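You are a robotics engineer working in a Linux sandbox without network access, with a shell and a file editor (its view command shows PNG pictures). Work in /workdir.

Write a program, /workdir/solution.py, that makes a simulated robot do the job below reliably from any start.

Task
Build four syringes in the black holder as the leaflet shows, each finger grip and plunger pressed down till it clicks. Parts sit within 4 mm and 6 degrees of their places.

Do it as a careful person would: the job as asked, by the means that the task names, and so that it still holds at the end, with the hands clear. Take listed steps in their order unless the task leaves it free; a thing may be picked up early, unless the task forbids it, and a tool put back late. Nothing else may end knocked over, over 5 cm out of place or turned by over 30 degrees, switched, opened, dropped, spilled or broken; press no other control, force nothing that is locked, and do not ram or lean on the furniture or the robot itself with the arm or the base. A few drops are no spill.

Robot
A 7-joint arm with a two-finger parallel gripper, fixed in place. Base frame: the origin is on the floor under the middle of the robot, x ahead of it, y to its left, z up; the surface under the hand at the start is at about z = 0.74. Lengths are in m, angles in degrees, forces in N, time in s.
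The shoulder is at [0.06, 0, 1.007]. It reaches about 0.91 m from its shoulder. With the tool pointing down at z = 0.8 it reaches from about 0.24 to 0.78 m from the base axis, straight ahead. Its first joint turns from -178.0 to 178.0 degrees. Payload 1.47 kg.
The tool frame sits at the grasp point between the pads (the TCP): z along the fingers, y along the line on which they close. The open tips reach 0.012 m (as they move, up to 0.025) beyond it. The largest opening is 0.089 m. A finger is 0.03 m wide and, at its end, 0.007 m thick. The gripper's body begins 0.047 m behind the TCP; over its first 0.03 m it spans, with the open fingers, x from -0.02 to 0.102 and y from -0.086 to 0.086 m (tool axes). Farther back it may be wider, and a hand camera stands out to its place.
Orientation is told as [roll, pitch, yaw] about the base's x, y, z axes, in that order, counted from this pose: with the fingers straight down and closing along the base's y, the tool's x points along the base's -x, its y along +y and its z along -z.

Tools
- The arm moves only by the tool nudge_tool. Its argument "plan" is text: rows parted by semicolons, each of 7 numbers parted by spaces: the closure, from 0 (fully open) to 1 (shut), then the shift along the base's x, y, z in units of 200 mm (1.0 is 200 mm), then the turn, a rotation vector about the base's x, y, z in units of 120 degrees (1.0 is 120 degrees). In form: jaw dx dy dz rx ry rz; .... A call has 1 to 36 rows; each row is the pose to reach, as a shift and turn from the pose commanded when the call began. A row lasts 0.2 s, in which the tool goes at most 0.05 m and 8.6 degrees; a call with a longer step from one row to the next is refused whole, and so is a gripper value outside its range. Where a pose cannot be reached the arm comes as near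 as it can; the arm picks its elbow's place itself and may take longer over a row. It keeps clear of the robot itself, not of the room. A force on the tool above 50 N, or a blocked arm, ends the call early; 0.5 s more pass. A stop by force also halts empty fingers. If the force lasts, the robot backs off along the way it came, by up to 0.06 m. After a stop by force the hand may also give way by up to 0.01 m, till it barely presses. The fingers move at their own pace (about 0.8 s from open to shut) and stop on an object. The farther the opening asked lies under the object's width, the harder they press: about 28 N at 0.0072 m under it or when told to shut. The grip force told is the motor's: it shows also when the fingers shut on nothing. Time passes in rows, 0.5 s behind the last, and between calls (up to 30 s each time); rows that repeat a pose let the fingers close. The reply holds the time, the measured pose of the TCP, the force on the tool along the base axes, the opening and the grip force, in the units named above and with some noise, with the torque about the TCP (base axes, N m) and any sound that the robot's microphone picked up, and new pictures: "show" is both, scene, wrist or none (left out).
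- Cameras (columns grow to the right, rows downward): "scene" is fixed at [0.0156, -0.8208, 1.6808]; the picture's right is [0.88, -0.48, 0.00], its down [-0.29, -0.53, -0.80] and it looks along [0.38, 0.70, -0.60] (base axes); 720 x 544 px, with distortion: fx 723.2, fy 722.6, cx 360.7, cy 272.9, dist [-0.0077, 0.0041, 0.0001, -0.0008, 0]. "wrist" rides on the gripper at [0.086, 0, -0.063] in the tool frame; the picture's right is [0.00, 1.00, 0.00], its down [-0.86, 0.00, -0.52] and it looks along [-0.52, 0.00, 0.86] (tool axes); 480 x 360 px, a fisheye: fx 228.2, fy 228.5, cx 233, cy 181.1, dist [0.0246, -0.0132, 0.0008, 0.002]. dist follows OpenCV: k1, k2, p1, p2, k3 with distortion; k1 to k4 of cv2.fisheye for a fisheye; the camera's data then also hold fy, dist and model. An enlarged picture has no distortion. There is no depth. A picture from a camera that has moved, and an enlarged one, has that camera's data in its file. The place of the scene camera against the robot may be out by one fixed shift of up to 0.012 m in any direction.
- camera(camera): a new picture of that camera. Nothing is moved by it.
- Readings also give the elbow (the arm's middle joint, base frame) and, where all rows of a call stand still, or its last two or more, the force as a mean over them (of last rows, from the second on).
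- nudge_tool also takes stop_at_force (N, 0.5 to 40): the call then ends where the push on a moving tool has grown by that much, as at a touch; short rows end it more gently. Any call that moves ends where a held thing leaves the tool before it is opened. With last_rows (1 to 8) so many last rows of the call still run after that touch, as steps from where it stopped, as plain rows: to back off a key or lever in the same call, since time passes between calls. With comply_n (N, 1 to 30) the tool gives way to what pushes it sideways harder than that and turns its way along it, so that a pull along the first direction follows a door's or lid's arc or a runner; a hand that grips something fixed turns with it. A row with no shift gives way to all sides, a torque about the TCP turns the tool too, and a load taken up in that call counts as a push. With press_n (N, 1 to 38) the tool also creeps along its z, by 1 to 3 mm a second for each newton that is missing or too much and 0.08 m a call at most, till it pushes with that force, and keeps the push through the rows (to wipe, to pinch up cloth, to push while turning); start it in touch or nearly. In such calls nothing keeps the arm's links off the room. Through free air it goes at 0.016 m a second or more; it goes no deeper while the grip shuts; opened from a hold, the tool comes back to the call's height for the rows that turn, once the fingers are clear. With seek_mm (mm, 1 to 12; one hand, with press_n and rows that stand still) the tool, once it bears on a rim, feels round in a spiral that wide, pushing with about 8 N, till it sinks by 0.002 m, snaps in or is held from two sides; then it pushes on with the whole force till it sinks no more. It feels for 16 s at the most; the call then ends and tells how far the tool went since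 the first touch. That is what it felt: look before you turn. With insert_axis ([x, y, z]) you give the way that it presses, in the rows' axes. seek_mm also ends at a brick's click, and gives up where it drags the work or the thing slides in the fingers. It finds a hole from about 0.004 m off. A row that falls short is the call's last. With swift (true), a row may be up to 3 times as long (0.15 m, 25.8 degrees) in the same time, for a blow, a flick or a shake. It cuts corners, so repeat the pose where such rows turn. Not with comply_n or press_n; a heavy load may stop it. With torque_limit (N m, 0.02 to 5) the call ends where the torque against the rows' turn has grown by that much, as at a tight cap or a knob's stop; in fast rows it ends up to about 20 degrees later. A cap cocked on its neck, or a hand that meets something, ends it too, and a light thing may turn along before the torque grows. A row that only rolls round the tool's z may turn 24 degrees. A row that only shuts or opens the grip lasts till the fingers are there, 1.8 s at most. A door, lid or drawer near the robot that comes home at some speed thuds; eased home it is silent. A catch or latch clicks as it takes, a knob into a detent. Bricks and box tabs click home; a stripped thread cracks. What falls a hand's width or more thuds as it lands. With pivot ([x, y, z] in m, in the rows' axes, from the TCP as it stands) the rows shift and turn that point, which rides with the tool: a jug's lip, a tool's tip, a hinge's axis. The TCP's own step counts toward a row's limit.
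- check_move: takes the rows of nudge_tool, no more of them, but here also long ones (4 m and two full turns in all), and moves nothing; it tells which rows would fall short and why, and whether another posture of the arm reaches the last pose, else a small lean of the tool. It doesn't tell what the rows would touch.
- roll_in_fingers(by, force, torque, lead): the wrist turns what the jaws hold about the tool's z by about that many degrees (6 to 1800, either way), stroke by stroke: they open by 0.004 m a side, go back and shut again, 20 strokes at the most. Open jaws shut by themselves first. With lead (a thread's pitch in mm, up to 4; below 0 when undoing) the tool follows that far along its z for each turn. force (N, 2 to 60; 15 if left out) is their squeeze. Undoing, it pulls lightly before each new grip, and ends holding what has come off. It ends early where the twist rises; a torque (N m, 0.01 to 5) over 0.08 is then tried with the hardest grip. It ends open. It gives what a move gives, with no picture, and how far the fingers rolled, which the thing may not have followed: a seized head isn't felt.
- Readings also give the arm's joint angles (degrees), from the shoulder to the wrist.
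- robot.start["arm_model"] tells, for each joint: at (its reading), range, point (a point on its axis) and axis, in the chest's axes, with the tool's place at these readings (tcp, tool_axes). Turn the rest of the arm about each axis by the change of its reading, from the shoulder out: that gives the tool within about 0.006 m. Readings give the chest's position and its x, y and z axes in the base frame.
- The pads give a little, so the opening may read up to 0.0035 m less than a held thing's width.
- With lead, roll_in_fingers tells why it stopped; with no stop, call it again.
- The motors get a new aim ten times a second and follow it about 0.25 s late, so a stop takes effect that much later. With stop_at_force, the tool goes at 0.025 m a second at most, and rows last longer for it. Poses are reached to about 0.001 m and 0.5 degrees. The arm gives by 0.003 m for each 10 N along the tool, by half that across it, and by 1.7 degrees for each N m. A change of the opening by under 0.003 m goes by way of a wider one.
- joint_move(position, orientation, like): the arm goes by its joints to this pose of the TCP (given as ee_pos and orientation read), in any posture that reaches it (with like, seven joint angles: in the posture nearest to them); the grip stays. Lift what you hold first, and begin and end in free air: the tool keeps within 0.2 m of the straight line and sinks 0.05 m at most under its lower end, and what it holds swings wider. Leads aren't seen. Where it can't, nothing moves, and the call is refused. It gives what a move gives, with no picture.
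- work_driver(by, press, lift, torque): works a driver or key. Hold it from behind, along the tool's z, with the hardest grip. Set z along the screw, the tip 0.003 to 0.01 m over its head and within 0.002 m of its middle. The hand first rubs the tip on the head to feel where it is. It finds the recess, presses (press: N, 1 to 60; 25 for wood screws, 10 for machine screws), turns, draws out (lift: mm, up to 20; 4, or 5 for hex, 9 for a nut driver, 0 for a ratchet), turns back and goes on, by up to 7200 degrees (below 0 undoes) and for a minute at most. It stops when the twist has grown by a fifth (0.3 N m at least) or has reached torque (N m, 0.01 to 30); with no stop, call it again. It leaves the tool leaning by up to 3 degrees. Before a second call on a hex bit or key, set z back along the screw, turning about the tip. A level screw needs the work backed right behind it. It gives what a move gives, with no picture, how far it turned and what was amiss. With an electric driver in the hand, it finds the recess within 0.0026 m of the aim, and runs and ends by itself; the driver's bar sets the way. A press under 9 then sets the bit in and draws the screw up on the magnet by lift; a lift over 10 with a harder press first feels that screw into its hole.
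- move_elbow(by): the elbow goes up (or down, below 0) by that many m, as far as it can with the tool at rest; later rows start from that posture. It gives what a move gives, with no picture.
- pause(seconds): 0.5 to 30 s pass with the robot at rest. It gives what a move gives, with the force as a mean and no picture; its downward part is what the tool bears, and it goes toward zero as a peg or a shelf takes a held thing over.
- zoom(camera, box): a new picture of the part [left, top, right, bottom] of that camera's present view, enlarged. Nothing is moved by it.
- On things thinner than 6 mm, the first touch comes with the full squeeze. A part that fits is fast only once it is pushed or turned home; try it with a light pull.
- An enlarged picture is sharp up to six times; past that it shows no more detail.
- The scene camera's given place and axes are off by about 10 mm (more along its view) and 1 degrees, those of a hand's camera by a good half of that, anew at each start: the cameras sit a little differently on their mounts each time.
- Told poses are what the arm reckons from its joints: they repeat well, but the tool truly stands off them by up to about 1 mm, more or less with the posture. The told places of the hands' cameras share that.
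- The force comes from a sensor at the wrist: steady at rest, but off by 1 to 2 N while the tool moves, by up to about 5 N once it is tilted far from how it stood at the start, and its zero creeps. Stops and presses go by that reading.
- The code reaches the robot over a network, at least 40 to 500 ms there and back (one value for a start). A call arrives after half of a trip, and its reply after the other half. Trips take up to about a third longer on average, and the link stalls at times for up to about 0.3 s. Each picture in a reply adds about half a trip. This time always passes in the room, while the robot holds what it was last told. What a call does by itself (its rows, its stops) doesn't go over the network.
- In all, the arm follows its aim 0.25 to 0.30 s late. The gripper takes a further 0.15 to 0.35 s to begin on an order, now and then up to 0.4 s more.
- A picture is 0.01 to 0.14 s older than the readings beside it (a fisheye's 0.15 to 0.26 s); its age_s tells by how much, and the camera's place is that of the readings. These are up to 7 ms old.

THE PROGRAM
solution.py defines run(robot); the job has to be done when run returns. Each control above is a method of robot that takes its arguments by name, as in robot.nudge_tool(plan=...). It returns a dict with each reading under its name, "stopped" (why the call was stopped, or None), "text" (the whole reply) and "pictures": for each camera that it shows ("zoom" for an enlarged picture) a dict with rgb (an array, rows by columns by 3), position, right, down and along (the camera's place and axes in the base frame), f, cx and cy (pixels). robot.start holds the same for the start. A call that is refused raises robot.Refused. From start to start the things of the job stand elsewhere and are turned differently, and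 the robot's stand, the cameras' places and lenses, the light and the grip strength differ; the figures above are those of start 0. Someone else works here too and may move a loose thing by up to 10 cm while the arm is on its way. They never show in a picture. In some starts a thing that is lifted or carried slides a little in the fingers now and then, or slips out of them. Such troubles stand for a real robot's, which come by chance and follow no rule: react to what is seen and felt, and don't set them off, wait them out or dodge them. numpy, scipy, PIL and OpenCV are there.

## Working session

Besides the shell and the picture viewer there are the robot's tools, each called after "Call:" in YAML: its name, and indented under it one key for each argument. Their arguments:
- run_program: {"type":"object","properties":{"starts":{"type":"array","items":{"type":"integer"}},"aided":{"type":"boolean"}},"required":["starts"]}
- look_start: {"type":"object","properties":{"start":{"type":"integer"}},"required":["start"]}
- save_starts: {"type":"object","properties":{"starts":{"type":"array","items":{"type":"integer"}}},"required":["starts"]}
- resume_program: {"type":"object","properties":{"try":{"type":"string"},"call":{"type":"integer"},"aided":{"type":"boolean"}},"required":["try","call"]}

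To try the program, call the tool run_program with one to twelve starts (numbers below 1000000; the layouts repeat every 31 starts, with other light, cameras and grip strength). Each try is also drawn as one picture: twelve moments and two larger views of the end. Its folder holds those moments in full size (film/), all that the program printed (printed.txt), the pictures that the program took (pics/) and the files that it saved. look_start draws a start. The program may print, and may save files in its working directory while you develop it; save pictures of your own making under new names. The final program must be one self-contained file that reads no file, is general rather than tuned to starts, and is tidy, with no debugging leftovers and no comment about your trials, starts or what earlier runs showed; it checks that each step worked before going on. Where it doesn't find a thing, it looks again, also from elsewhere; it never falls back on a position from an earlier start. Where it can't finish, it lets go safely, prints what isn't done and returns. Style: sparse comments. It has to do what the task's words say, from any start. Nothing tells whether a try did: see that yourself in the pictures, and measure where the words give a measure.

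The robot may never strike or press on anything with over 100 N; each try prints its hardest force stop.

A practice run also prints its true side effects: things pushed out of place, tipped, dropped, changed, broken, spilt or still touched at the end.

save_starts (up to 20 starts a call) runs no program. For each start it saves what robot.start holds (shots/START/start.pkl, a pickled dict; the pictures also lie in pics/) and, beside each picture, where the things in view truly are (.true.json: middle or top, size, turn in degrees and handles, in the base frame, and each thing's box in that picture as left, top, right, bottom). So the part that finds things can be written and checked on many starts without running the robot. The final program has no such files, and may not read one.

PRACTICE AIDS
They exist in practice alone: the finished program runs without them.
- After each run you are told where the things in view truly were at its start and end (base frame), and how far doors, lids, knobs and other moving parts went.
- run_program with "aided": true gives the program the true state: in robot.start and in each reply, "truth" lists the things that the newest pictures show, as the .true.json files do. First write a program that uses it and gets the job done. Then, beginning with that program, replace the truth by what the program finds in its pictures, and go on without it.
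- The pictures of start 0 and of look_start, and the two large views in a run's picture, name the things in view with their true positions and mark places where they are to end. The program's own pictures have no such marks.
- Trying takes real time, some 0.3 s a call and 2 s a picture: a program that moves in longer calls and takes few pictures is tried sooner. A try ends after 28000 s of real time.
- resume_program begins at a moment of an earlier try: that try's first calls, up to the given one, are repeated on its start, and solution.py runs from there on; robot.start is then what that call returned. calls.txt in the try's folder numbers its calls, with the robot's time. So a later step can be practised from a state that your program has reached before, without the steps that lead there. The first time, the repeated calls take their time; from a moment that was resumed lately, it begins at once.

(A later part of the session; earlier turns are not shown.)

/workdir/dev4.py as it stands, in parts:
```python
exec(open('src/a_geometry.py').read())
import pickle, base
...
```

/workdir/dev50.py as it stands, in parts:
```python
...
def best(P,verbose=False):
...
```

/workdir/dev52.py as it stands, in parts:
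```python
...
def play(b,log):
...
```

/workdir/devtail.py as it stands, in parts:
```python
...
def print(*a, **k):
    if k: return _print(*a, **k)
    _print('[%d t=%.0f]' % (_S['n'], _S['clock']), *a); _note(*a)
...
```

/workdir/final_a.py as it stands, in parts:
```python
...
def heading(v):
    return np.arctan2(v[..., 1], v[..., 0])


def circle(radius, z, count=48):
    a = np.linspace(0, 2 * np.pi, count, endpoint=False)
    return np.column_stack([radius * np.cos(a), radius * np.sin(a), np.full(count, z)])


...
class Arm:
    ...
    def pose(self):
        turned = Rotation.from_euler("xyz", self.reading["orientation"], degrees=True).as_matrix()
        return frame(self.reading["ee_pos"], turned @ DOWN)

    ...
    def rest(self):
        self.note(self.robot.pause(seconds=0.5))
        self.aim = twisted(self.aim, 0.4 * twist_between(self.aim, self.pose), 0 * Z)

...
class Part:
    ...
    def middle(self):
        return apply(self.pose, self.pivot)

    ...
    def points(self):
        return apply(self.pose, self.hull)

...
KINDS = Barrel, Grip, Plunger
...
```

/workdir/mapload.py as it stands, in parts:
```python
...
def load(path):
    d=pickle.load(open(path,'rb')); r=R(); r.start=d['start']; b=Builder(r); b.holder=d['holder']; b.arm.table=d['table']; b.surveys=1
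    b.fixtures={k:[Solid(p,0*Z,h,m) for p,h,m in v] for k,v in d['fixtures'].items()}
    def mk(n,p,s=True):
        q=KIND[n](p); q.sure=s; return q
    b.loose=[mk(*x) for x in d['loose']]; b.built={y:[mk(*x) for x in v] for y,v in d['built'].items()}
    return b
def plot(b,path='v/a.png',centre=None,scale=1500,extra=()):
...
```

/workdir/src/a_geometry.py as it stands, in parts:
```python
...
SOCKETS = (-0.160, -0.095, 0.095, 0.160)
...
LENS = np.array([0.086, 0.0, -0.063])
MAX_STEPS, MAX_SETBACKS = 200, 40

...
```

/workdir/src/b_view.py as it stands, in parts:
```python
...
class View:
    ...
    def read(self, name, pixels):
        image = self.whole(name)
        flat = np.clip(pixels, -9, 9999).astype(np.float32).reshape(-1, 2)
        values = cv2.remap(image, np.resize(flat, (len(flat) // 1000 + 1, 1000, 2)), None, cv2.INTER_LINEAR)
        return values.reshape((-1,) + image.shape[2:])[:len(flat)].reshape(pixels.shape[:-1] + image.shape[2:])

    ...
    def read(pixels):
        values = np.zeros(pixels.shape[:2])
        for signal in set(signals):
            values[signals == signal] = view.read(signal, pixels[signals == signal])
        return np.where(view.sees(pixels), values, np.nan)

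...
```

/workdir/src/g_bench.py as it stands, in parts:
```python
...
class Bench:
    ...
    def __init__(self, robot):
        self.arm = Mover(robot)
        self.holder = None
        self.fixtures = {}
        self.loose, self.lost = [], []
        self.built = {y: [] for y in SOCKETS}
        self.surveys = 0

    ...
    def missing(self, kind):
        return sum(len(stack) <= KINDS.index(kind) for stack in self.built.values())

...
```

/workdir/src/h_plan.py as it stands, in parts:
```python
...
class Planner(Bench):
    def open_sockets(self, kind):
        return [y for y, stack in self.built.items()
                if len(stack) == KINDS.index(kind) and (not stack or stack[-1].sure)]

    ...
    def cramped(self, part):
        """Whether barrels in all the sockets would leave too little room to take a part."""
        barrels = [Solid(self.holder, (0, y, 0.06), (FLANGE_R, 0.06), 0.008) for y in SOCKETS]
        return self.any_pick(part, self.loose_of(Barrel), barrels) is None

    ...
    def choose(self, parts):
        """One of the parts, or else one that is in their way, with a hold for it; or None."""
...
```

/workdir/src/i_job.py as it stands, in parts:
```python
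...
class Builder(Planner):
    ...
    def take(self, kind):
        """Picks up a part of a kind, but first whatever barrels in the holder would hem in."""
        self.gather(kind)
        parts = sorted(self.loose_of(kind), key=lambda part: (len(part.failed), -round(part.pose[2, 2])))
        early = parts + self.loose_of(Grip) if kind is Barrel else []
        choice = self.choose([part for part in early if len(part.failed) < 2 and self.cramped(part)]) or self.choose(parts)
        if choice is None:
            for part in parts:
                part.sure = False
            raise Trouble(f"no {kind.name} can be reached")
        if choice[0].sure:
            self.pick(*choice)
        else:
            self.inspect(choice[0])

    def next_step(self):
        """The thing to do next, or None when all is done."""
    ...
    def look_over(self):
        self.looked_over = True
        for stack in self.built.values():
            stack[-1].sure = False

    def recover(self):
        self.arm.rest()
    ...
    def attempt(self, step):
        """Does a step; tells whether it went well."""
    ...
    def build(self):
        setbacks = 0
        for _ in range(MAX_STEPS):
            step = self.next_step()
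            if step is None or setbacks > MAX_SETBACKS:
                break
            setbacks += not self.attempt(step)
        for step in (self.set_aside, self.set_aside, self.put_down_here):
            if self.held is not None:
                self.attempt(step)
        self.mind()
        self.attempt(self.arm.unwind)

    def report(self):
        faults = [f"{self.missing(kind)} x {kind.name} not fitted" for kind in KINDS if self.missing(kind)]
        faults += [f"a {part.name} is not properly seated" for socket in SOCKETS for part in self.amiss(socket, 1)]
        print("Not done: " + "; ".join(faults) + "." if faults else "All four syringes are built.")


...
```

View /workdir/runs/025_start21/pics/000_scene.png

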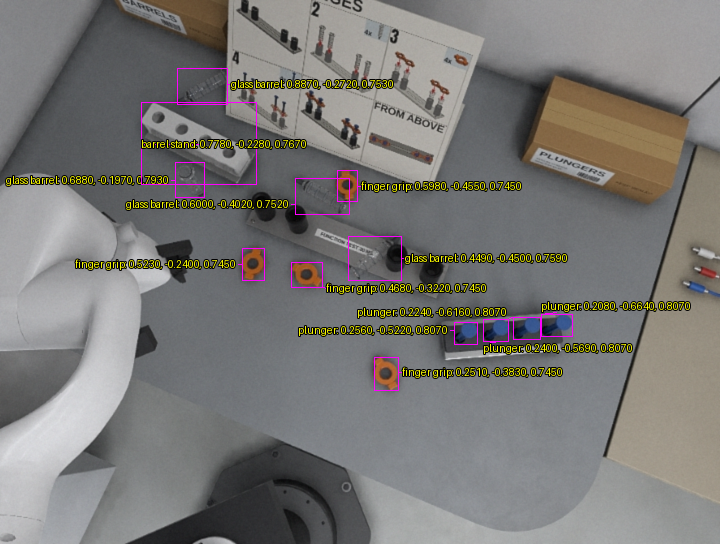

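```bash
cd /workdir && ls runs/025_start21/pics runs/023_start21/pics; cat > /tmp/p21.py <<'E'
exec(open('/workdir/mapload.py').read())
b=load('/workdir/runs/024_start21/stuck.pkl')
print('holder',b.holder.round(3)); print(b.arm.kinematics.shoulder,b.arm.kinematics.span)
for p in b.loose: print(p.name,p.middle.round(3),p.pose[:3,2].round(2),np.linalg.norm(p.middle-b.arm.kinematics.shoulder).round(3))
plot(b,centre=(0.6,0.2),scale=900)
E
python3 /tmp/p21.py
```

```text
runs/023_start21/pics:
000_scene.json
000_scene.png
000_wrist.json
000_wrist.png

runs/025_start21/pics:
000_scene.json
000_scene.png
000_wrist.json
000_wrist.png
holder [[ 0.707  0.708  0.     0.493]
 [-0.708  0.707  0.    -0.409]
 [ 0.     0.     1.     0.74 ]
 [ 0.     0.     0.     1.   ]]
[6.0000e-02 2.4000e-05 1.0069e+00] 0.7188849776514656
barrel [ 0.601 -0.401  0.752] [-0.82 -0.57  0.05] 0.72
finger grip [ 0.468 -0.322  0.745] [0. 0. 1.] 0.582
finger grip [ 0.524 -0.241  0.743] [0. 0. 1.] 0.585
finger grip [ 0.598 -0.455  0.745] [0. 0. 1.] 0.752
finger grip [ 0.252 -0.382  0.745] [0. 0. 1.] 0.501
plunger [ 0.207 -0.66   0.805] [0. 0. 1.] 0.705
plunger [ 0.256 -0.52   0.805] [0. 0. 1.] 0.591
plunger [ 0.239 -0.571  0.805] [0. 0. 1.] 0.631
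plunger [ 0.223 -0.614  0.805] [0. 0. 1.] 0.666
barrel [ 0.888 -0.271  0.752] [ 0.15 -0.99  0.05] 0.908
```

Call:
save_starts:
  starts: [52,83,114]

```text
shots/52: start.pkl, pics/000_scene.true.json, pics/000_wrist.true.json
shots/83: start.pkl, pics/000_scene.true.json, pics/000_wrist.true.json
shots/114: start.pkl, pics/000_scene.true.json, pics/000_wrist.true.json
```

```bash
cd /workdir && timeout 500 python3 dev50.py
```

```text
0.009 v -10.1 low 0.4 wd 1.3 sp -10.1 [1.200e-02 8.616e+01 6.928e+00 1.300e-02 1.000e-03] z [ 0.66  0.13 -0.74] x [-0.19  0.98  0.  ] q7 -118
0.0226 v -6.3 low -2.3 wd -1.9 sp -6.3 [ 4.400e-02  8.719e+01  6.956e+00 -1.300e-02  1.000e-03] z [ 0.64  0.11 -0.76] x [-0.18  0.98 -0.01] q7 -118
0.032 v -12.6 low -8.3 wd -7.7 sp -12.6 [ 1.06000e-01  1.05268e+02  6.04000e-01 -6.00000e-03  1.00000e-03] z [ 0.71 -0.19 -0.67] x [ 0.04  0.97 -0.23] q7 -114
rolled 0.01 [ 0.878 -0.272  0.752] room 0.01
0.009 v -12.4 low 2.1 wd 3.1 sp -12.4 [3.00000e-03 1.03295e+02 9.12000e-01 1.30000e-02 1.00000e-03] z [ 0.47 -0.22 -0.85] x [ 0.    0.97 -0.25] q7 -109
0.0226 v -1.8 low 0.3 wd 1.0 sp -1.8 [ 6.00000e-02 -1.12517e+02  3.97500e+00 -1.30000e-02  1.00000e-03] z [ 0.52 -0.37 -0.77] x [-0.1  -0.92  0.37] q7 70
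0.032 v -9.9 low -5.7 wd -4.6 sp -9.9 [ 1.06000e-01 -1.23131e+02  3.88700e+00 -5.00000e-03  1.00000e-03] z [ 0.56 -0.52 -0.65] x [-0.24 -0.85  0.48] q7 73
rolled 0.02 [ 0.868 -0.273  0.752] room 0.001
0.009 v -11.9 low 2.5 wd 5.1 sp -11.9 [ 1.20000e-02 -1.05261e+02  4.07300e+00 -1.30000e-02  1.00000e-03] z [ 0.44 -0.28 -0.85] x [-0.06 -0.96  0.28] q7 73
0.0226 v 0.0 low -0.9 wd 0.1 sp 0.0 [ 6.5000e-02  8.3173e+01  7.0200e-01 -1.2000e-02  1.0000e-03] z [ 0.62  0.12 -0.78] x [-0.14  0.99  0.05] q7 -116
0.032 v -13.6 low -4.5 wd -3.5 sp -13.6 [ 1.0600e-01  9.4053e+01  7.0000e+00 -1.3000e-02  2.0000e-03] z [ 0.62 -0.07 -0.78] x [-0.02  0.99 -0.1 ] q7 -114
rolled 0.03 [ 0.858 -0.273  0.752] room -0.008
0.009 v -11.9 low 3.0 wd 4.0 sp -11.9 [1.200e-02 9.352e+01 9.170e-01 1.200e-02 1.000e-03] z [ 0.45 -0.09 -0.89] x [ 0.01  0.99 -0.1 ] q7 -108
0.0226 v 1.1 low 0.2 wd 5.7 sp 1.1 [ 7.8000e-02  8.3557e+01  6.9990e+00 -1.2000e-02  1.0000e-03] z [ 0.61  0.09 -0.78] x [-0.09  1.    0.04] q7 -114
0.032 v -15.2 low -3.5 wd -1.7 sp -15.2 [ 1.0600e-01  9.3983e+01  7.9200e-01 -1.3000e-02  2.0000e-03] z [ 0.56 -0.1  -0.82] x [ 0.02  0.99 -0.11] q7 -112
```

```bash
cd /workdir && for s in 52 83 114; do echo $s; python3 - <<E
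import json,pickle
t=json.load(open('/workdir/shots/$s/pics/000_scene.true.json'))
t=t if isinstance(t,list) else t.get('things',t)
for x in t:
    print('  ',{k:v for k,v in x.items() if k not in('box',)})
d=pickle.load(open('/workdir/shots/$s/start.pkl','rb')); print(d['chest position'],d['ee_pos'])
E
done
```

```text
52
   {'name': 'glass barrel', 'centre': [0.688, -0.197, 0.793], 'size': [0.032, 0.032, 0.107], 'yaw': 68.0, 'tilt': 0, 'foot_top_z': [0.74, 0.847]}
   {'name': 'glass barrel', 'centre': [0.6, -0.402, 0.752], 'size': [0.032, 0.032, 0.107], 'yaw': 126.0, 'tilt': 87, 'foot_top_z': [0.729, 0.776]}
   {'name': 'glass barrel', 'centre': [0.887, -0.272, 0.753], 'size': [0.032, 0.032, 0.107], 'yaw': 9.0, 'tilt': 88, 'foot_top_z': [0.729, 0.776]}
   {'name': 'glass barrel', 'centre': [0.449, -0.45, 0.759], 'size': [0.032, 0.032, 0.107], 'yaw': -163.0, 'tilt': 90, 'foot_top_z': [0.736, 0.782]}
   {'name': 'finger grip', 'centre': [0.523, -0.24, 0.745], 'size': [0.058, 0.039, 0.01], 'yaw': -37.0, 'tilt': 0, 'foot_top_z': [0.74, 0.75]}
   {'name': 'plunger', 'centre': [0.256, -0.522, 0.807], 'size': [0.025, 0.025, 0.11], 'yaw': -108.0, 'tilt': 0, 'foot_top_z': [0.752, 0.862]}
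   {'name': 'finger grip', 'centre': [0.598, -0.455, 0.745], 'size': [0.058, 0.039, 0.01], 'yaw': 166.0, 'tilt': 0, 'foot_top_z': [0.74, 0.75]}
   {'name': 'plunger', 'centre': [0.24, -0.569, 0.807], 'size': [0.025, 0.025, 0.11], 'yaw': -88.0, 'tilt': 0, 'foot_top_z': [0.752, 0.862]}
   {'name': 'finger grip', 'centre': [0.468, -0.322, 0.745], 'size': [0.058, 0.039, 0.01], 'yaw': -147.0, 'tilt': 0, 'foot_top_z': [0.74, 0.75]}
   {'name': 'plunger', 'centre': [0.224, -0.616, 0.807], 'size': [0.025, 0.025, 0.11], 'yaw': -68.0, 'tilt': 0, 'foot_top_z': [0.752, 0.862]}
   {'name': 'finger grip', 'centre': [0.251, -0.383, 0.745], 'size': [0.058, 0.039, 0.01], 'yaw': 7.0, 'tilt': 0, 'foot_top_z': [0.74, 0.75]}
   {'name': 'plunger', 'centre': [0.208, -0.664, 0.807], 'size': [0.025, 0.025, 0.11], 'yaw': -48.0, 'tilt': 0, 'foot_top_z': [0.752, 0.862]}
   {'name': 'plunger stand', 'centre': [0.232, -0.593, 0.755], 'size': [0.068, 0.204, 0.031], 'yaw': -18.0, 'tilt': 0, 'foot_top_z': [0.74, 0.771]}
[0.0001, 0.0001, 1.007] [0.059, -0.3899, 1.0373]
83
   {'name': 'glass barrel', 'centre': [0.688, -0.197, 0.793], 'size': [0.032, 0.032, 0.107], 'yaw': 68.0, 'tilt': 0, 'foot_top_z': [0.74, 0.847]}
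   {'name': 'glass barrel', 'centre': [0.6, -0.402, 0.752], 'size': [0.032, 0.032, 0.107], 'yaw': 126.0, 'tilt': 87, 'foot_top_z': [0.729, 0.776]}
   {'name': 'glass barrel', 'centre': [0.887, -0.272, 0.753], 'size': [0.032, 0.032, 0.107], 'yaw': 9.0, 'tilt': 88, 'foot_top_z': [0.729, 0.776]}
   {'name': 'glass barrel', 'centre': [0.449, -0.45, 0.759], 'size': [0.032, 0.032, 0.107], 'yaw': -163.0, 'tilt': 90, 'foot_top_z': [0.736, 0.782]}
   {'name': 'finger grip', 'centre': [0.523, -0.24, 0.745], 'size': [0.058, 0.039, 0.01], 'yaw': -37.0, 'tilt': 0, 'foot_top_z': [0.74, 0.75]}
   {'name': 'plunger', 'centre': [0.256, -0.522, 0.807], 'size': [0.025, 0.025, 0.11], 'yaw': -108.0, 'tilt': 0, 'foot_top_z': [0.752, 0.862]}
   {'name': 'finger grip', 'centre': [0.598, -0.455, 0.745], 'size': [0.058, 0.039, 0.01], 'yaw': 166.0, 'tilt': 0, 'foot_top_z': [0.74, 0.75]}
   {'name': 'plunger', 'centre': [0.24, -0.569, 0.807], 'size': [0.025, 0.025, 0.11], 'yaw': -88.0, 'tilt': 0, 'foot_top_z': [0.752, 0.862]}
   {'name': 'finger grip', 'centre': [0.468, -0.322, 0.745], 'size': [0.058, 0.039, 0.01], 'yaw': -147.0, 'tilt': 0, 'foot_top_z': [0.74, 0.75]}
   {'name': 'plunger', 'centre': [0.224, -0.616, 0.807], 'size': [0.025, 0.025, 0.11], 'yaw': -68.0, 'tilt': 0, 'foot_top_z': [0.752, 0.862]}
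   {'name': 'finger grip', 'centre': [0.251, -0.383, 0.745], 'size': [0.058, 0.039, 0.01], 'yaw': 7.0, 'tilt': 0, 'foot_top_z': [0.74, 0.75]}
   {'name': 'plunger', 'centre': [0.208, -0.664, 0.807], 'size': [0.025, 0.025, 0.11], 'yaw': -48.0, 'tilt': 0, 'foot_top_z': [0.752, 0.862]}
[-0.0, 0.0002, 1.0071] [0.3656, -0.2839, 1.0863]
114
   {'name': 'glass barrel', 'centre': [0.688, -0.197, 0.793], 'size': [0.032, 0.032, 0.107], 'yaw': 68.0, 'tilt': 0, 'foot_top_z': [0.74, 0.847]}
   {'name': 'glass barrel', 'centre': [0.6, -0.402, 0.752], 'size': [0.032, 0.032, 0.107], 'yaw': 126.0, 'tilt': 87, 'foot_top_z': [0.729, 0.776]}
   {'name': 'glass barrel', 'centre': [0.887, -0.272, 0.753], 'size': [0.032, 0.032, 0.107], 'yaw': 9.0, 'tilt': 88, 'foot_top_z': [0.729, 0.776]}
   {'name': 'glass barrel', 'centre': [0.449, -0.45, 0.759], 'size': [0.032, 0.032, 0.107], 'yaw': -163.0, 'tilt': 90, 'foot_top_z': [0.736, 0.782]}
   {'name': 'finger grip', 'centre': [0.523, -0.24, 0.745], 'size': [0.058, 0.039, 0.01], 'yaw': -37.0, 'tilt': 0, 'foot_top_z': [0.74, 0.75]}
   {'name': 'plunger', 'centre': [0.256, -0.522, 0.807], 'size': [0.025, 0.025, 0.11], 'yaw': -108.0, 'tilt': 0, 'foot_top_z': [0.752, 0.862]}
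   {'name': 'finger grip', 'centre': [0.597, -0.455, 0.745], 'size': [0.058, 0.039, 0.01], 'yaw': 166.0, 'tilt': 0, 'foot_top_z': [0.74, 0.75]}
   {'name': 'plunger', 'centre': [0.24, -0.569, 0.807], 'size': [0.025, 0.025, 0.11], 'yaw': -88.0, 'tilt': 0, 'foot_top_z': [0.752, 0.862]}
   {'name': 'finger grip', 'centre': [0.467, -0.322, 0.745], 'size': [0.058, 0.039, 0.01], 'yaw': -147.0, 'tilt': 0, 'foot_top_z': [0.74, 0.75]}
   {'name': 'plunger', 'centre': [0.224, -0.617, 0.807], 'size': [0.025, 0.025, 0.11], 'yaw': -68.0, 'tilt': 0, 'foot_top_z': [0.752, 0.862]}
   {'name': 'finger grip', 'centre': [0.251, -0.383, 0.745], 'size': [0.058, 0.039, 0.01], 'yaw': 7.0, 'tilt': 0, 'foot_top_z': [0.74, 0.75]}
   {'name': 'plunger', 'centre': [0.208, -0.664, 0.807], 'size': [0.025, 0.025, 0.11], 'yaw': -48.0, 'tilt': 0, 'foot_top_z': [0.752, 0.862]}
   {'name': 'plunger stand', 'centre': [0.232, -0.593, 0.755], 'size': [0.068, 0.204, 0.031], 'yaw': -18.0, 'tilt': 0, 'foot_top_z': [0.74, 0.771]}
   {'name': 'leaflet', 'centre': [0.744, -0.513, 0.873], 'size': [0.42, 0.193, 0.265], 'yaw': -135.0, 'tilt': 0, 'foot_top_z': [0.74, 1.005]}
[0.0001, -0.0, 1.007] [0.3958, -0.321, 1.0046]
```

```bash
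cd /workdir && cat > /tmp/p21.py <<'E'
exec(open('/workdir/mapload.py').read())
b=load('/workdir/runs/024_start21/stuck.pkl')
k=b.arm.kinematics
ring=[(k.shoulder+circle(r,0,400),(0,0,255)) for r in (0.8,0.85,0.9)]
plot(b,centre=(0.75,-0.3),scale=1300,extra=ring)
for n,v in b.fixtures.items():
    for s in v: print(n,np.linalg.inv(s.inverse)[:3,3].round(3),np.degrees(heading(np.linalg.inv(s.inverse)[:3,0])).round(),s.half,s.margin)
print(k.points.round(3),k.wrist.round(3))
E
python3 /tmp/p21.py
```

```text
walls [ 0.9   -0.809  1.24 ] -45.0 [0.1 1.  0.5] 0.01
walls [1.042 0.147 1.24 ] -45.0 [1.  0.1 0.5] 0.01
leaflet [ 0.789 -0.558  0.827] -45.0 [0.1  0.21 0.15] 0.006
holder [ 0.493 -0.409  0.744] -45.0 [0.036 0.187 0.004] 0.001
holder [ 0.38  -0.522  0.772] -45.0 [0.018 0.032] 0.002
holder [ 0.426 -0.476  0.772] -45.0 [0.018 0.032] 0.002
holder [ 0.56  -0.342  0.772] -45.0 [0.018 0.032] 0.002
holder [ 0.606 -0.296  0.772] -45.0 [0.018 0.032] 0.002
stand [ 0.773 -0.229  0.744] 129.0 [0.034 0.106 0.004] 0.003
stand [ 0.773 -0.229  0.767] 129.0 [0.022  0.099  0.0275] 0.003
cases [ 0.477 -0.901  0.783] -42.0 [0.07  0.125 0.043] 0.015
cases [ 1.074 -0.304  0.783] -46.0 [0.07  0.125 0.043] 0.015
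rack [ 0.207 -0.66   0.755] 0.0 [0.043  0.0155] 0.002
rack [ 0.256 -0.52   0.755] 0.0 [0.043  0.0155] 0.002
rack [ 0.239 -0.571  0.755] 0.0 [0.043  0.0155] 0.002
rack [ 0.223 -0.614  0.755] 0.0 [0.043  0.0155] 0.002
[[ 0.06   0.     1.007]
 [ 0.06   0.     1.007]
 [ 0.01   0.044  1.292]
 [ 0.058  0.028  1.303]
 [ 0.388 -0.092  1.286]
 [ 0.388 -0.092  1.286]
 [ 0.459 -0.119  1.189]] [ 0.    0.   -0.15]
```

View /workdir/v/a.png

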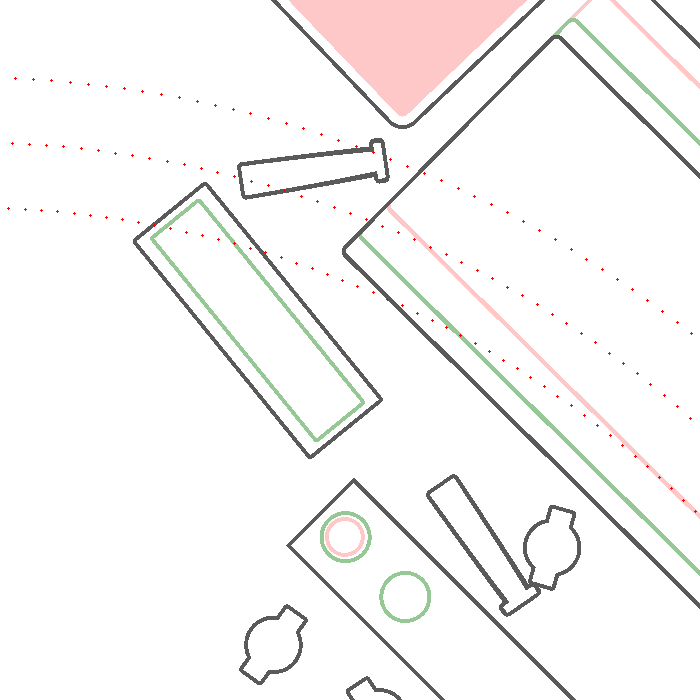

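```bash
cd /workdir && cat > /tmp/q.py <<'E'
__name__='x'
exec(open('/workdir/dev50.py').read())
st=b.fixtures['stand']
b.arm.solids=[s for s in b.arm.solids if s not in st]
print('no stand'); best(p.pose,True)
b.arm.solids=list(st)
print('only stand'); best(p.pose,True)
b.arm.solids=[]
print('nothing'); best(p.pose,True)
E
python3 /tmp/q.py; grep -h "barrel stand" runs/0{21,22}_start*/calls.txt | head -3
```

```text
no stand
0.009 v 3.0 low 2.0 wd 3.1 sp 22.1 [ 1.20000e-02 -1.11691e+02  4.03300e+00 -1.30000e-02  1.00000e-03] z [ 0.49 -0.34 -0.8 ] x [-0.04 -0.93  0.37] q7 70
0.0226 v 0.5 low -0.5 wd 0.6 sp 31.5 [4.50000e-02 1.18897e+02 8.42000e-01 1.30000e-02 1.00000e-03] z [ 0.52 -0.45 -0.73] x [ 0.12  0.88 -0.46] q7 -109
0.032 v -8.5 low -9.5 wd -8.3 sp -8.4 [1.06000e-01 1.24538e+02 6.95100e+00 0.00000e+00 1.00000e-03] z [ 0.62 -0.51 -0.59] x [ 0.25  0.85 -0.47] q7 -107
only stand
0.009 v -10.2 low 0.5 wd 1.7 sp -10.2 [ 1.2000e-02 -8.6437e+01  3.7870e+00 -1.3000e-02  1.0000e-03] z [ 0.66  0.13 -0.74] x [ 0.19 -0.98  0.  ] q7 62
0.0226 v -0.6 low -1.5 wd -0.6 sp 0.2 [ 7.1000e-02 -1.0516e+02  3.8040e+00 -1.3000e-02  1.0000e-03] z [ 0.67 -0.2  -0.71] x [-0.03 -0.97  0.24] q7 66
0.032 v -4.3 low -5.3 wd -4.2 sp -4.2 [ 1.06000e-01 -1.13449e+02  3.67300e+00 -1.30000e-02  1.00000e-03] z [ 0.75 -0.32 -0.58] x [-0.16 -0.94  0.31] q7 69
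nothing
0.009 v 3.0 low 2.0 wd 3.2 sp 100.0 [ 1.20000e-02 -1.16308e+02  4.04700e+00 -1.30000e-02  1.00000e-03] z [ 0.48 -0.41 -0.77] x [-0.07 -0.9   0.44] q7 71
0.0226 v 0.5 low -0.5 wd 0.5 sp 100.0 [2.80000e-02 1.17104e+02 8.86000e-01 1.30000e-02 1.00000e-03] z [ 0.49 -0.42 -0.76] x [ 0.09  0.89 -0.44] q7 -109
0.032 v -3.6 low -4.6 wd -3.6 sp 100.0 [ 1.06000e-01 -1.26591e+02  3.73700e+00 -1.30000e-02  1.00000e-03] z [ 0.66 -0.53 -0.54] x [-0.3  -0.84  0.46] q7 75
```

```bash
cd /workdir && python3 - <<'E'
import re
def sub(path,a,b):
    s=open(path).read(); assert s.count(a)==1,(path,a,s.count(a)); open(path,'w').write(s.replace(a,b))
sub('src/a_geometry.py',"MAX_STEPS, MAX_SETBACKS = 200, 40","MAX_STEPS, MAX_SETBACKS = 300, 20")
sub('src/g_bench.py',"        self.built = {y: [] for y in SOCKETS}\n","        self.sockets, self.built = list(SOCKETS), {y: [] for y in SOCKETS}\n")
sub('src/g_bench.py',"        return sum(len(stack) <= KINDS.index(kind) for stack in self.built.values())","        return sum(len(self.built[y]) <= KINDS.index(kind) for y in self.sockets)")
sub('src/h_plan.py',"""        return [y for y, stack in self.built.items()
                if len(stack) == KINDS.index(kind) and (not stack or stack[-1].sure)]""","""        return [y for y, stack in self.built.items()
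                if y in self.sockets and len(stack) == KINDS.index(kind) and (not stack or stack[-1].sure)]""")
sub('src/i_job.py',"""        choice = self.choose([part for part in early if len(part.failed) < 2 and self.cramped(part)]) or self.choose(parts)
""","""        early = [part for part in early if len(part.failed) < 2 and self.cramped(part)]
        choice = self.choose(early) or self.choose(parts)
""")
sub('src/i_job.py',"""        for stack in self.built.values():
            stack[-1].sure = False

    def recover""","""        for socket in self.sockets:
            self.built[socket][-1].sure = False

    def recover""")
sub('src/i_job.py',"""        setbacks = 0
        for _ in range(MAX_STEPS):
            step = self.next_step()
            if step is None or setbacks > MAX_SETBACKS:
                break
            setbacks += not self.attempt(step)
""","""        \"\"\"Works step by step; after many setbacks it leaves the least advanced syringe and goes on with the rest.\"\"\"
        setbacks = collections.Counter()
        for _ in range(MAX_STEPS):
            step = self.next_step()
            if step is None or not self.sockets:
                break
            stage = sum(map(self.missing, KINDS))
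            setbacks[stage] += not self.attempt(step)
            if setbacks[stage] > MAX_SETBACKS:
                self.sockets.remove(min(self.sockets, key=lambda y: len(self.built[y])))
""")
sub('src/i_job.py',"""        faults = [f"{self.missing(kind)} x {kind.name} not fitted" for kind in KINDS if self.missing(kind)]
""","""        gaps = collections.Counter(kind.name for stack in self.built.values() for kind in KINDS[len(stack):])
        faults = [f"{count} x {name} not fitted" for name, count in gaps.items()]
""")
E
awk 'length>120{print FILENAME": "FNR}' src/*.py; cat devtail.py; cat mk.sh
```

```text
# ---- dev logging
import pickle as _pickle, time as _time, resource as _resource, traceback as _tb
_S = dict(n=0, v=0, truth=[], clock=0, q=[])
_calls = open('calls.log', 'w', buffering=1); _views = open('views.pkl', 'wb')
def _note(*a): print('## [%d t=%.0f]' % (_S['n'], _S['clock']), *a, file=_calls)
_print = print
def print(*a, **k):
    if k: return _print(*a, **k)
    _print('[%d t=%.0f]' % (_S['n'], _S['clock']), *a); _note(*a)
class _Rec:
    def __init__(s, robot): s._r = robot; s.start = robot.start; s.Refused = robot.Refused
    def __getattr__(s, name):
        def call(**kw):
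            _S['n'] += 1
            try: r = getattr(s._r, name)(**kw)
            except s.Refused as e:
                print('REFUSED', name, e); raise
            if 'truth' in r: _S['truth'] = r['truth']
            _S['clock'] = r.get('clock', _S['clock'])
            print(_S['n'], name, kw['plan'].count(';') + 1 if 'plan' in kw else '', {k: v for k, v in kw.items() if k != 'plan'},
                  *[r.get(k) for k in ('clock', 'ee_pos', 'orientation', 'wrist_force', 'width', 'joint angles', 'heard', 'stopped')], file=_calls)
            st = r.get('stopped') or ''
            if (st and 'as much as was asked' not in st and 'it sank' not in st) or r.get('heard') not in (None, 'snap'): print(name, st[:120], '| heard', r.get('heard'))
            return r
        return call
_view = Arm.view
def _v(self, picture):
    view = _view(self, picture); view.index = -1
    if picture.get('rgb') is not self.lens['rgb'] or picture is self.lens:
        view.index = _S['v']; _S['v'] += 1
        _pickle.dump(dict(call=_S['n'], picture=picture, tool=view.tool, width=view.width, mount=self.mount.copy(), truth=_S['truth']), _views); _views.flush()
    return view
Arm.view = _v
_NAMES = {'barrel': 'glass barrel', 'finger grip': 'finger grip', 'plunger': 'plunger'}
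def _err(name, pose):
    mid = apply(pose, {'barrel': 0.0535, 'finger grip': 0.005, 'plunger': 0.055}[name] * Z)
    out = '%s tilt %.1f' % (mid.round(4), np.degrees(angle_between(pose[:3, 2], Z)))
    T = [t for t in _S['truth'] if t['name'] == _NAMES[name]]
    if T:
        t = min(T, key=lambda t: np.linalg.norm(t['centre'] - mid)); out += ' err %s ttilt %s' % (((mid - t['centre']) * 1000).round(), t['tilt'])
    return out
def _wrap(owner, name, text, out=_note):
    f = owner[name] if isinstance(owner, dict) else getattr(owner, name)
    static = not isinstance(owner, dict) and isinstance(owner.__dict__.get(name), staticmethod)
    def g(*a, **k):
        r = f(*a, **k); t = text(r, *a, **k)
        if t: out(t)
        return r
    if isinstance(owner, dict): owner[name] = g
    else: setattr(owner, name, staticmethod(g) if static else g)
for _k in KINDS: _wrap(_k, 'refined', lambda r, *a: _S['q'].append(r[1]))
def _fit(r, self, views, table=None, guesses=()):
    _pickle.dump(dict(fit=self.name, views=[getattr(v, 'index', -1) for v in views], pose=self.pose, ok=r, table=table), _views)
    q, _S['q'] = _S['q'], []
    return '  fit %s v%s %s q=%.2f/%.2f %s' % (self.name, [getattr(v, 'index', -1) for v in views], 'ok' if r else 'NO', q[0], max(q), _err(self.name, self.pose))
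for _k in KINDS: _wrap(_k, 'fit', _fit)
_wrap(globals(), 'seated_barrel', lambda r, view, p: '  seated v%s q=%.2f %s' % (view.index, r[1], _err('barrel', r[0])))
def _hold(h): return 'swing %.1f roll %.1f at %s w %.0f/%.0f' % (np.degrees(np.arctan2(-h.pose[0, 2], -h.pose[2, 2])), np.degrees(h.pose[1, 2]), (h.pose[:3, 3] * 1000).round(1), h.width * 1000, h.gape * 1000)
_wrap(Builder, 'calibrate', lambda r, s: (_pickle.dump(dict(holder=s.holder, mount=s.arm.mount.copy()), _views), 'holder %s %.1f mount %s' % (s.holder[:3, 3].round(4), np.degrees(heading(s.holder[:3, 0])), (s.arm.mount * 1000).round(1)))[1])
_wrap(Builder, 'note_parts', lambda r, s, kind, *a: 'noted %s: %s' % (kind.name, ' '.join(str(p.middle.round(3)) + '*' * p.sure for p in s.loose_of(kind))))
_wrap(Builder, 'grasp', lambda r, s, p, h: 'PICKED %s %s width %.4f q %s' % (p.name, _hold(h), s.arm.width, np.degrees(s.arm.joints).round()))
_wrap(Builder, 'measure', lambda r, s, *a: '  in hand %s' % _hold(s.hold))
_wrap(Builder, 'mouth', lambda r, s, *a: '  mouth %s' % (r * 1000).round(1))
_wrap(Builder, 'push_home', lambda r, s, g, o: '  pushed %s height %.1f clicks %d' % (r, 1000 * s.height_over(g), s.arm.clicks))
_wrap(Builder, 'confirm', lambda r, s, y: 'CONFIRM %s %.3f sure %s clicked %s %s' % (s.built[y][-1].name, y, s.built[y][-1].sure, s.built[y][-1].clicked,
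      'astray %.1f mm %.1f deg' % (s.astray(y)[0] * 1000, np.degrees(s.astray(y)[1])) if len(s.built[y]) > 1 else ''))
_wrap(Builder, 'set_aside', lambda r, s: 'ASIDE ' + s.loose[-1].name, print)
_wrap(Builder, 'correct', lambda r, s, y, p: 'CORRECTED %s astray %.1f mm %.1f deg' % (p.name, s.astray(y)[0] * 1000, np.degrees(s.astray(y)[1])), print)
_wrap(Builder, 'look_around', lambda r, s, p: 'looked around for ' + p.name, print)
_wrap(Builder, 'survey', lambda r, s, k: 'surveyed again' if s.surveys > 1 else '', print)
_wrap(Arm, 'seek', lambda r, s: 'seek %s' % s.reading.get('heard'), print)
_wrap(Mover, 'unwind', lambda r, s: 'unwound %s' % np.degrees(s.joints).round())
_run = run
def run(robot):
    rec = _Rec(robot); t = _time.time()
    try: _run(rec)
    except Exception: print('CRASH', _tb.format_exc()[-1500:])
    print('real', round(_time.time() - t), 'cpu', round(_time.process_time()), 'pics', _S['v'], 'MB', _resource.getrusage(0).ru_maxrss // 1000)
cd /workdir; cat src/*.py devtail.py > solution.py; python3 -m pyflakes solution.py 2>/dev/null; python3 -c "import ast;ast.parse(open('/workdir/solution.py').read())"
```

```bash
cd /workdir && sh mk.sh && timeout 400 python3 dev52.py 0 12 && cat > /tmp/m21.py <<'E'
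__name__='x'
exec(open('/workdir/dev52.py').read())
b=load('/workdir/maps/m21.pkl')
for p in b.loose: print(p.name,p.middle.round(3),p.sure)
log=[]; print(play(b,log),log, {y:len(s) for y,s in b.built.items()})
E
python3 /tmp/m21.py
```

```text
12 of 12 asides 0 77s
barrel [ 0.601 -0.401  0.752] True
barrel [ 0.45  -0.45   0.759] True
barrel [ 0.689 -0.196  0.793] True
finger grip [ 0.468 -0.322  0.745] False
finger grip [ 0.524 -0.241  0.743] False
finger grip [ 0.598 -0.455  0.745] False
finger grip [ 0.252 -0.382  0.745] False
plunger [ 0.207 -0.66   0.805] False
plunger [ 0.256 -0.52   0.805] False
plunger [ 0.239 -0.571  0.805] False
plunger [ 0.223 -0.614  0.805] False
barrel [ 0.888 -0.271  0.752] True
False ['f!', 'b', 'STUCK barrel [0.18 0.38] r0.87 t86'] {-0.16: 1, -0.095: 0, 0.095: 1, 0.16: 1}
```

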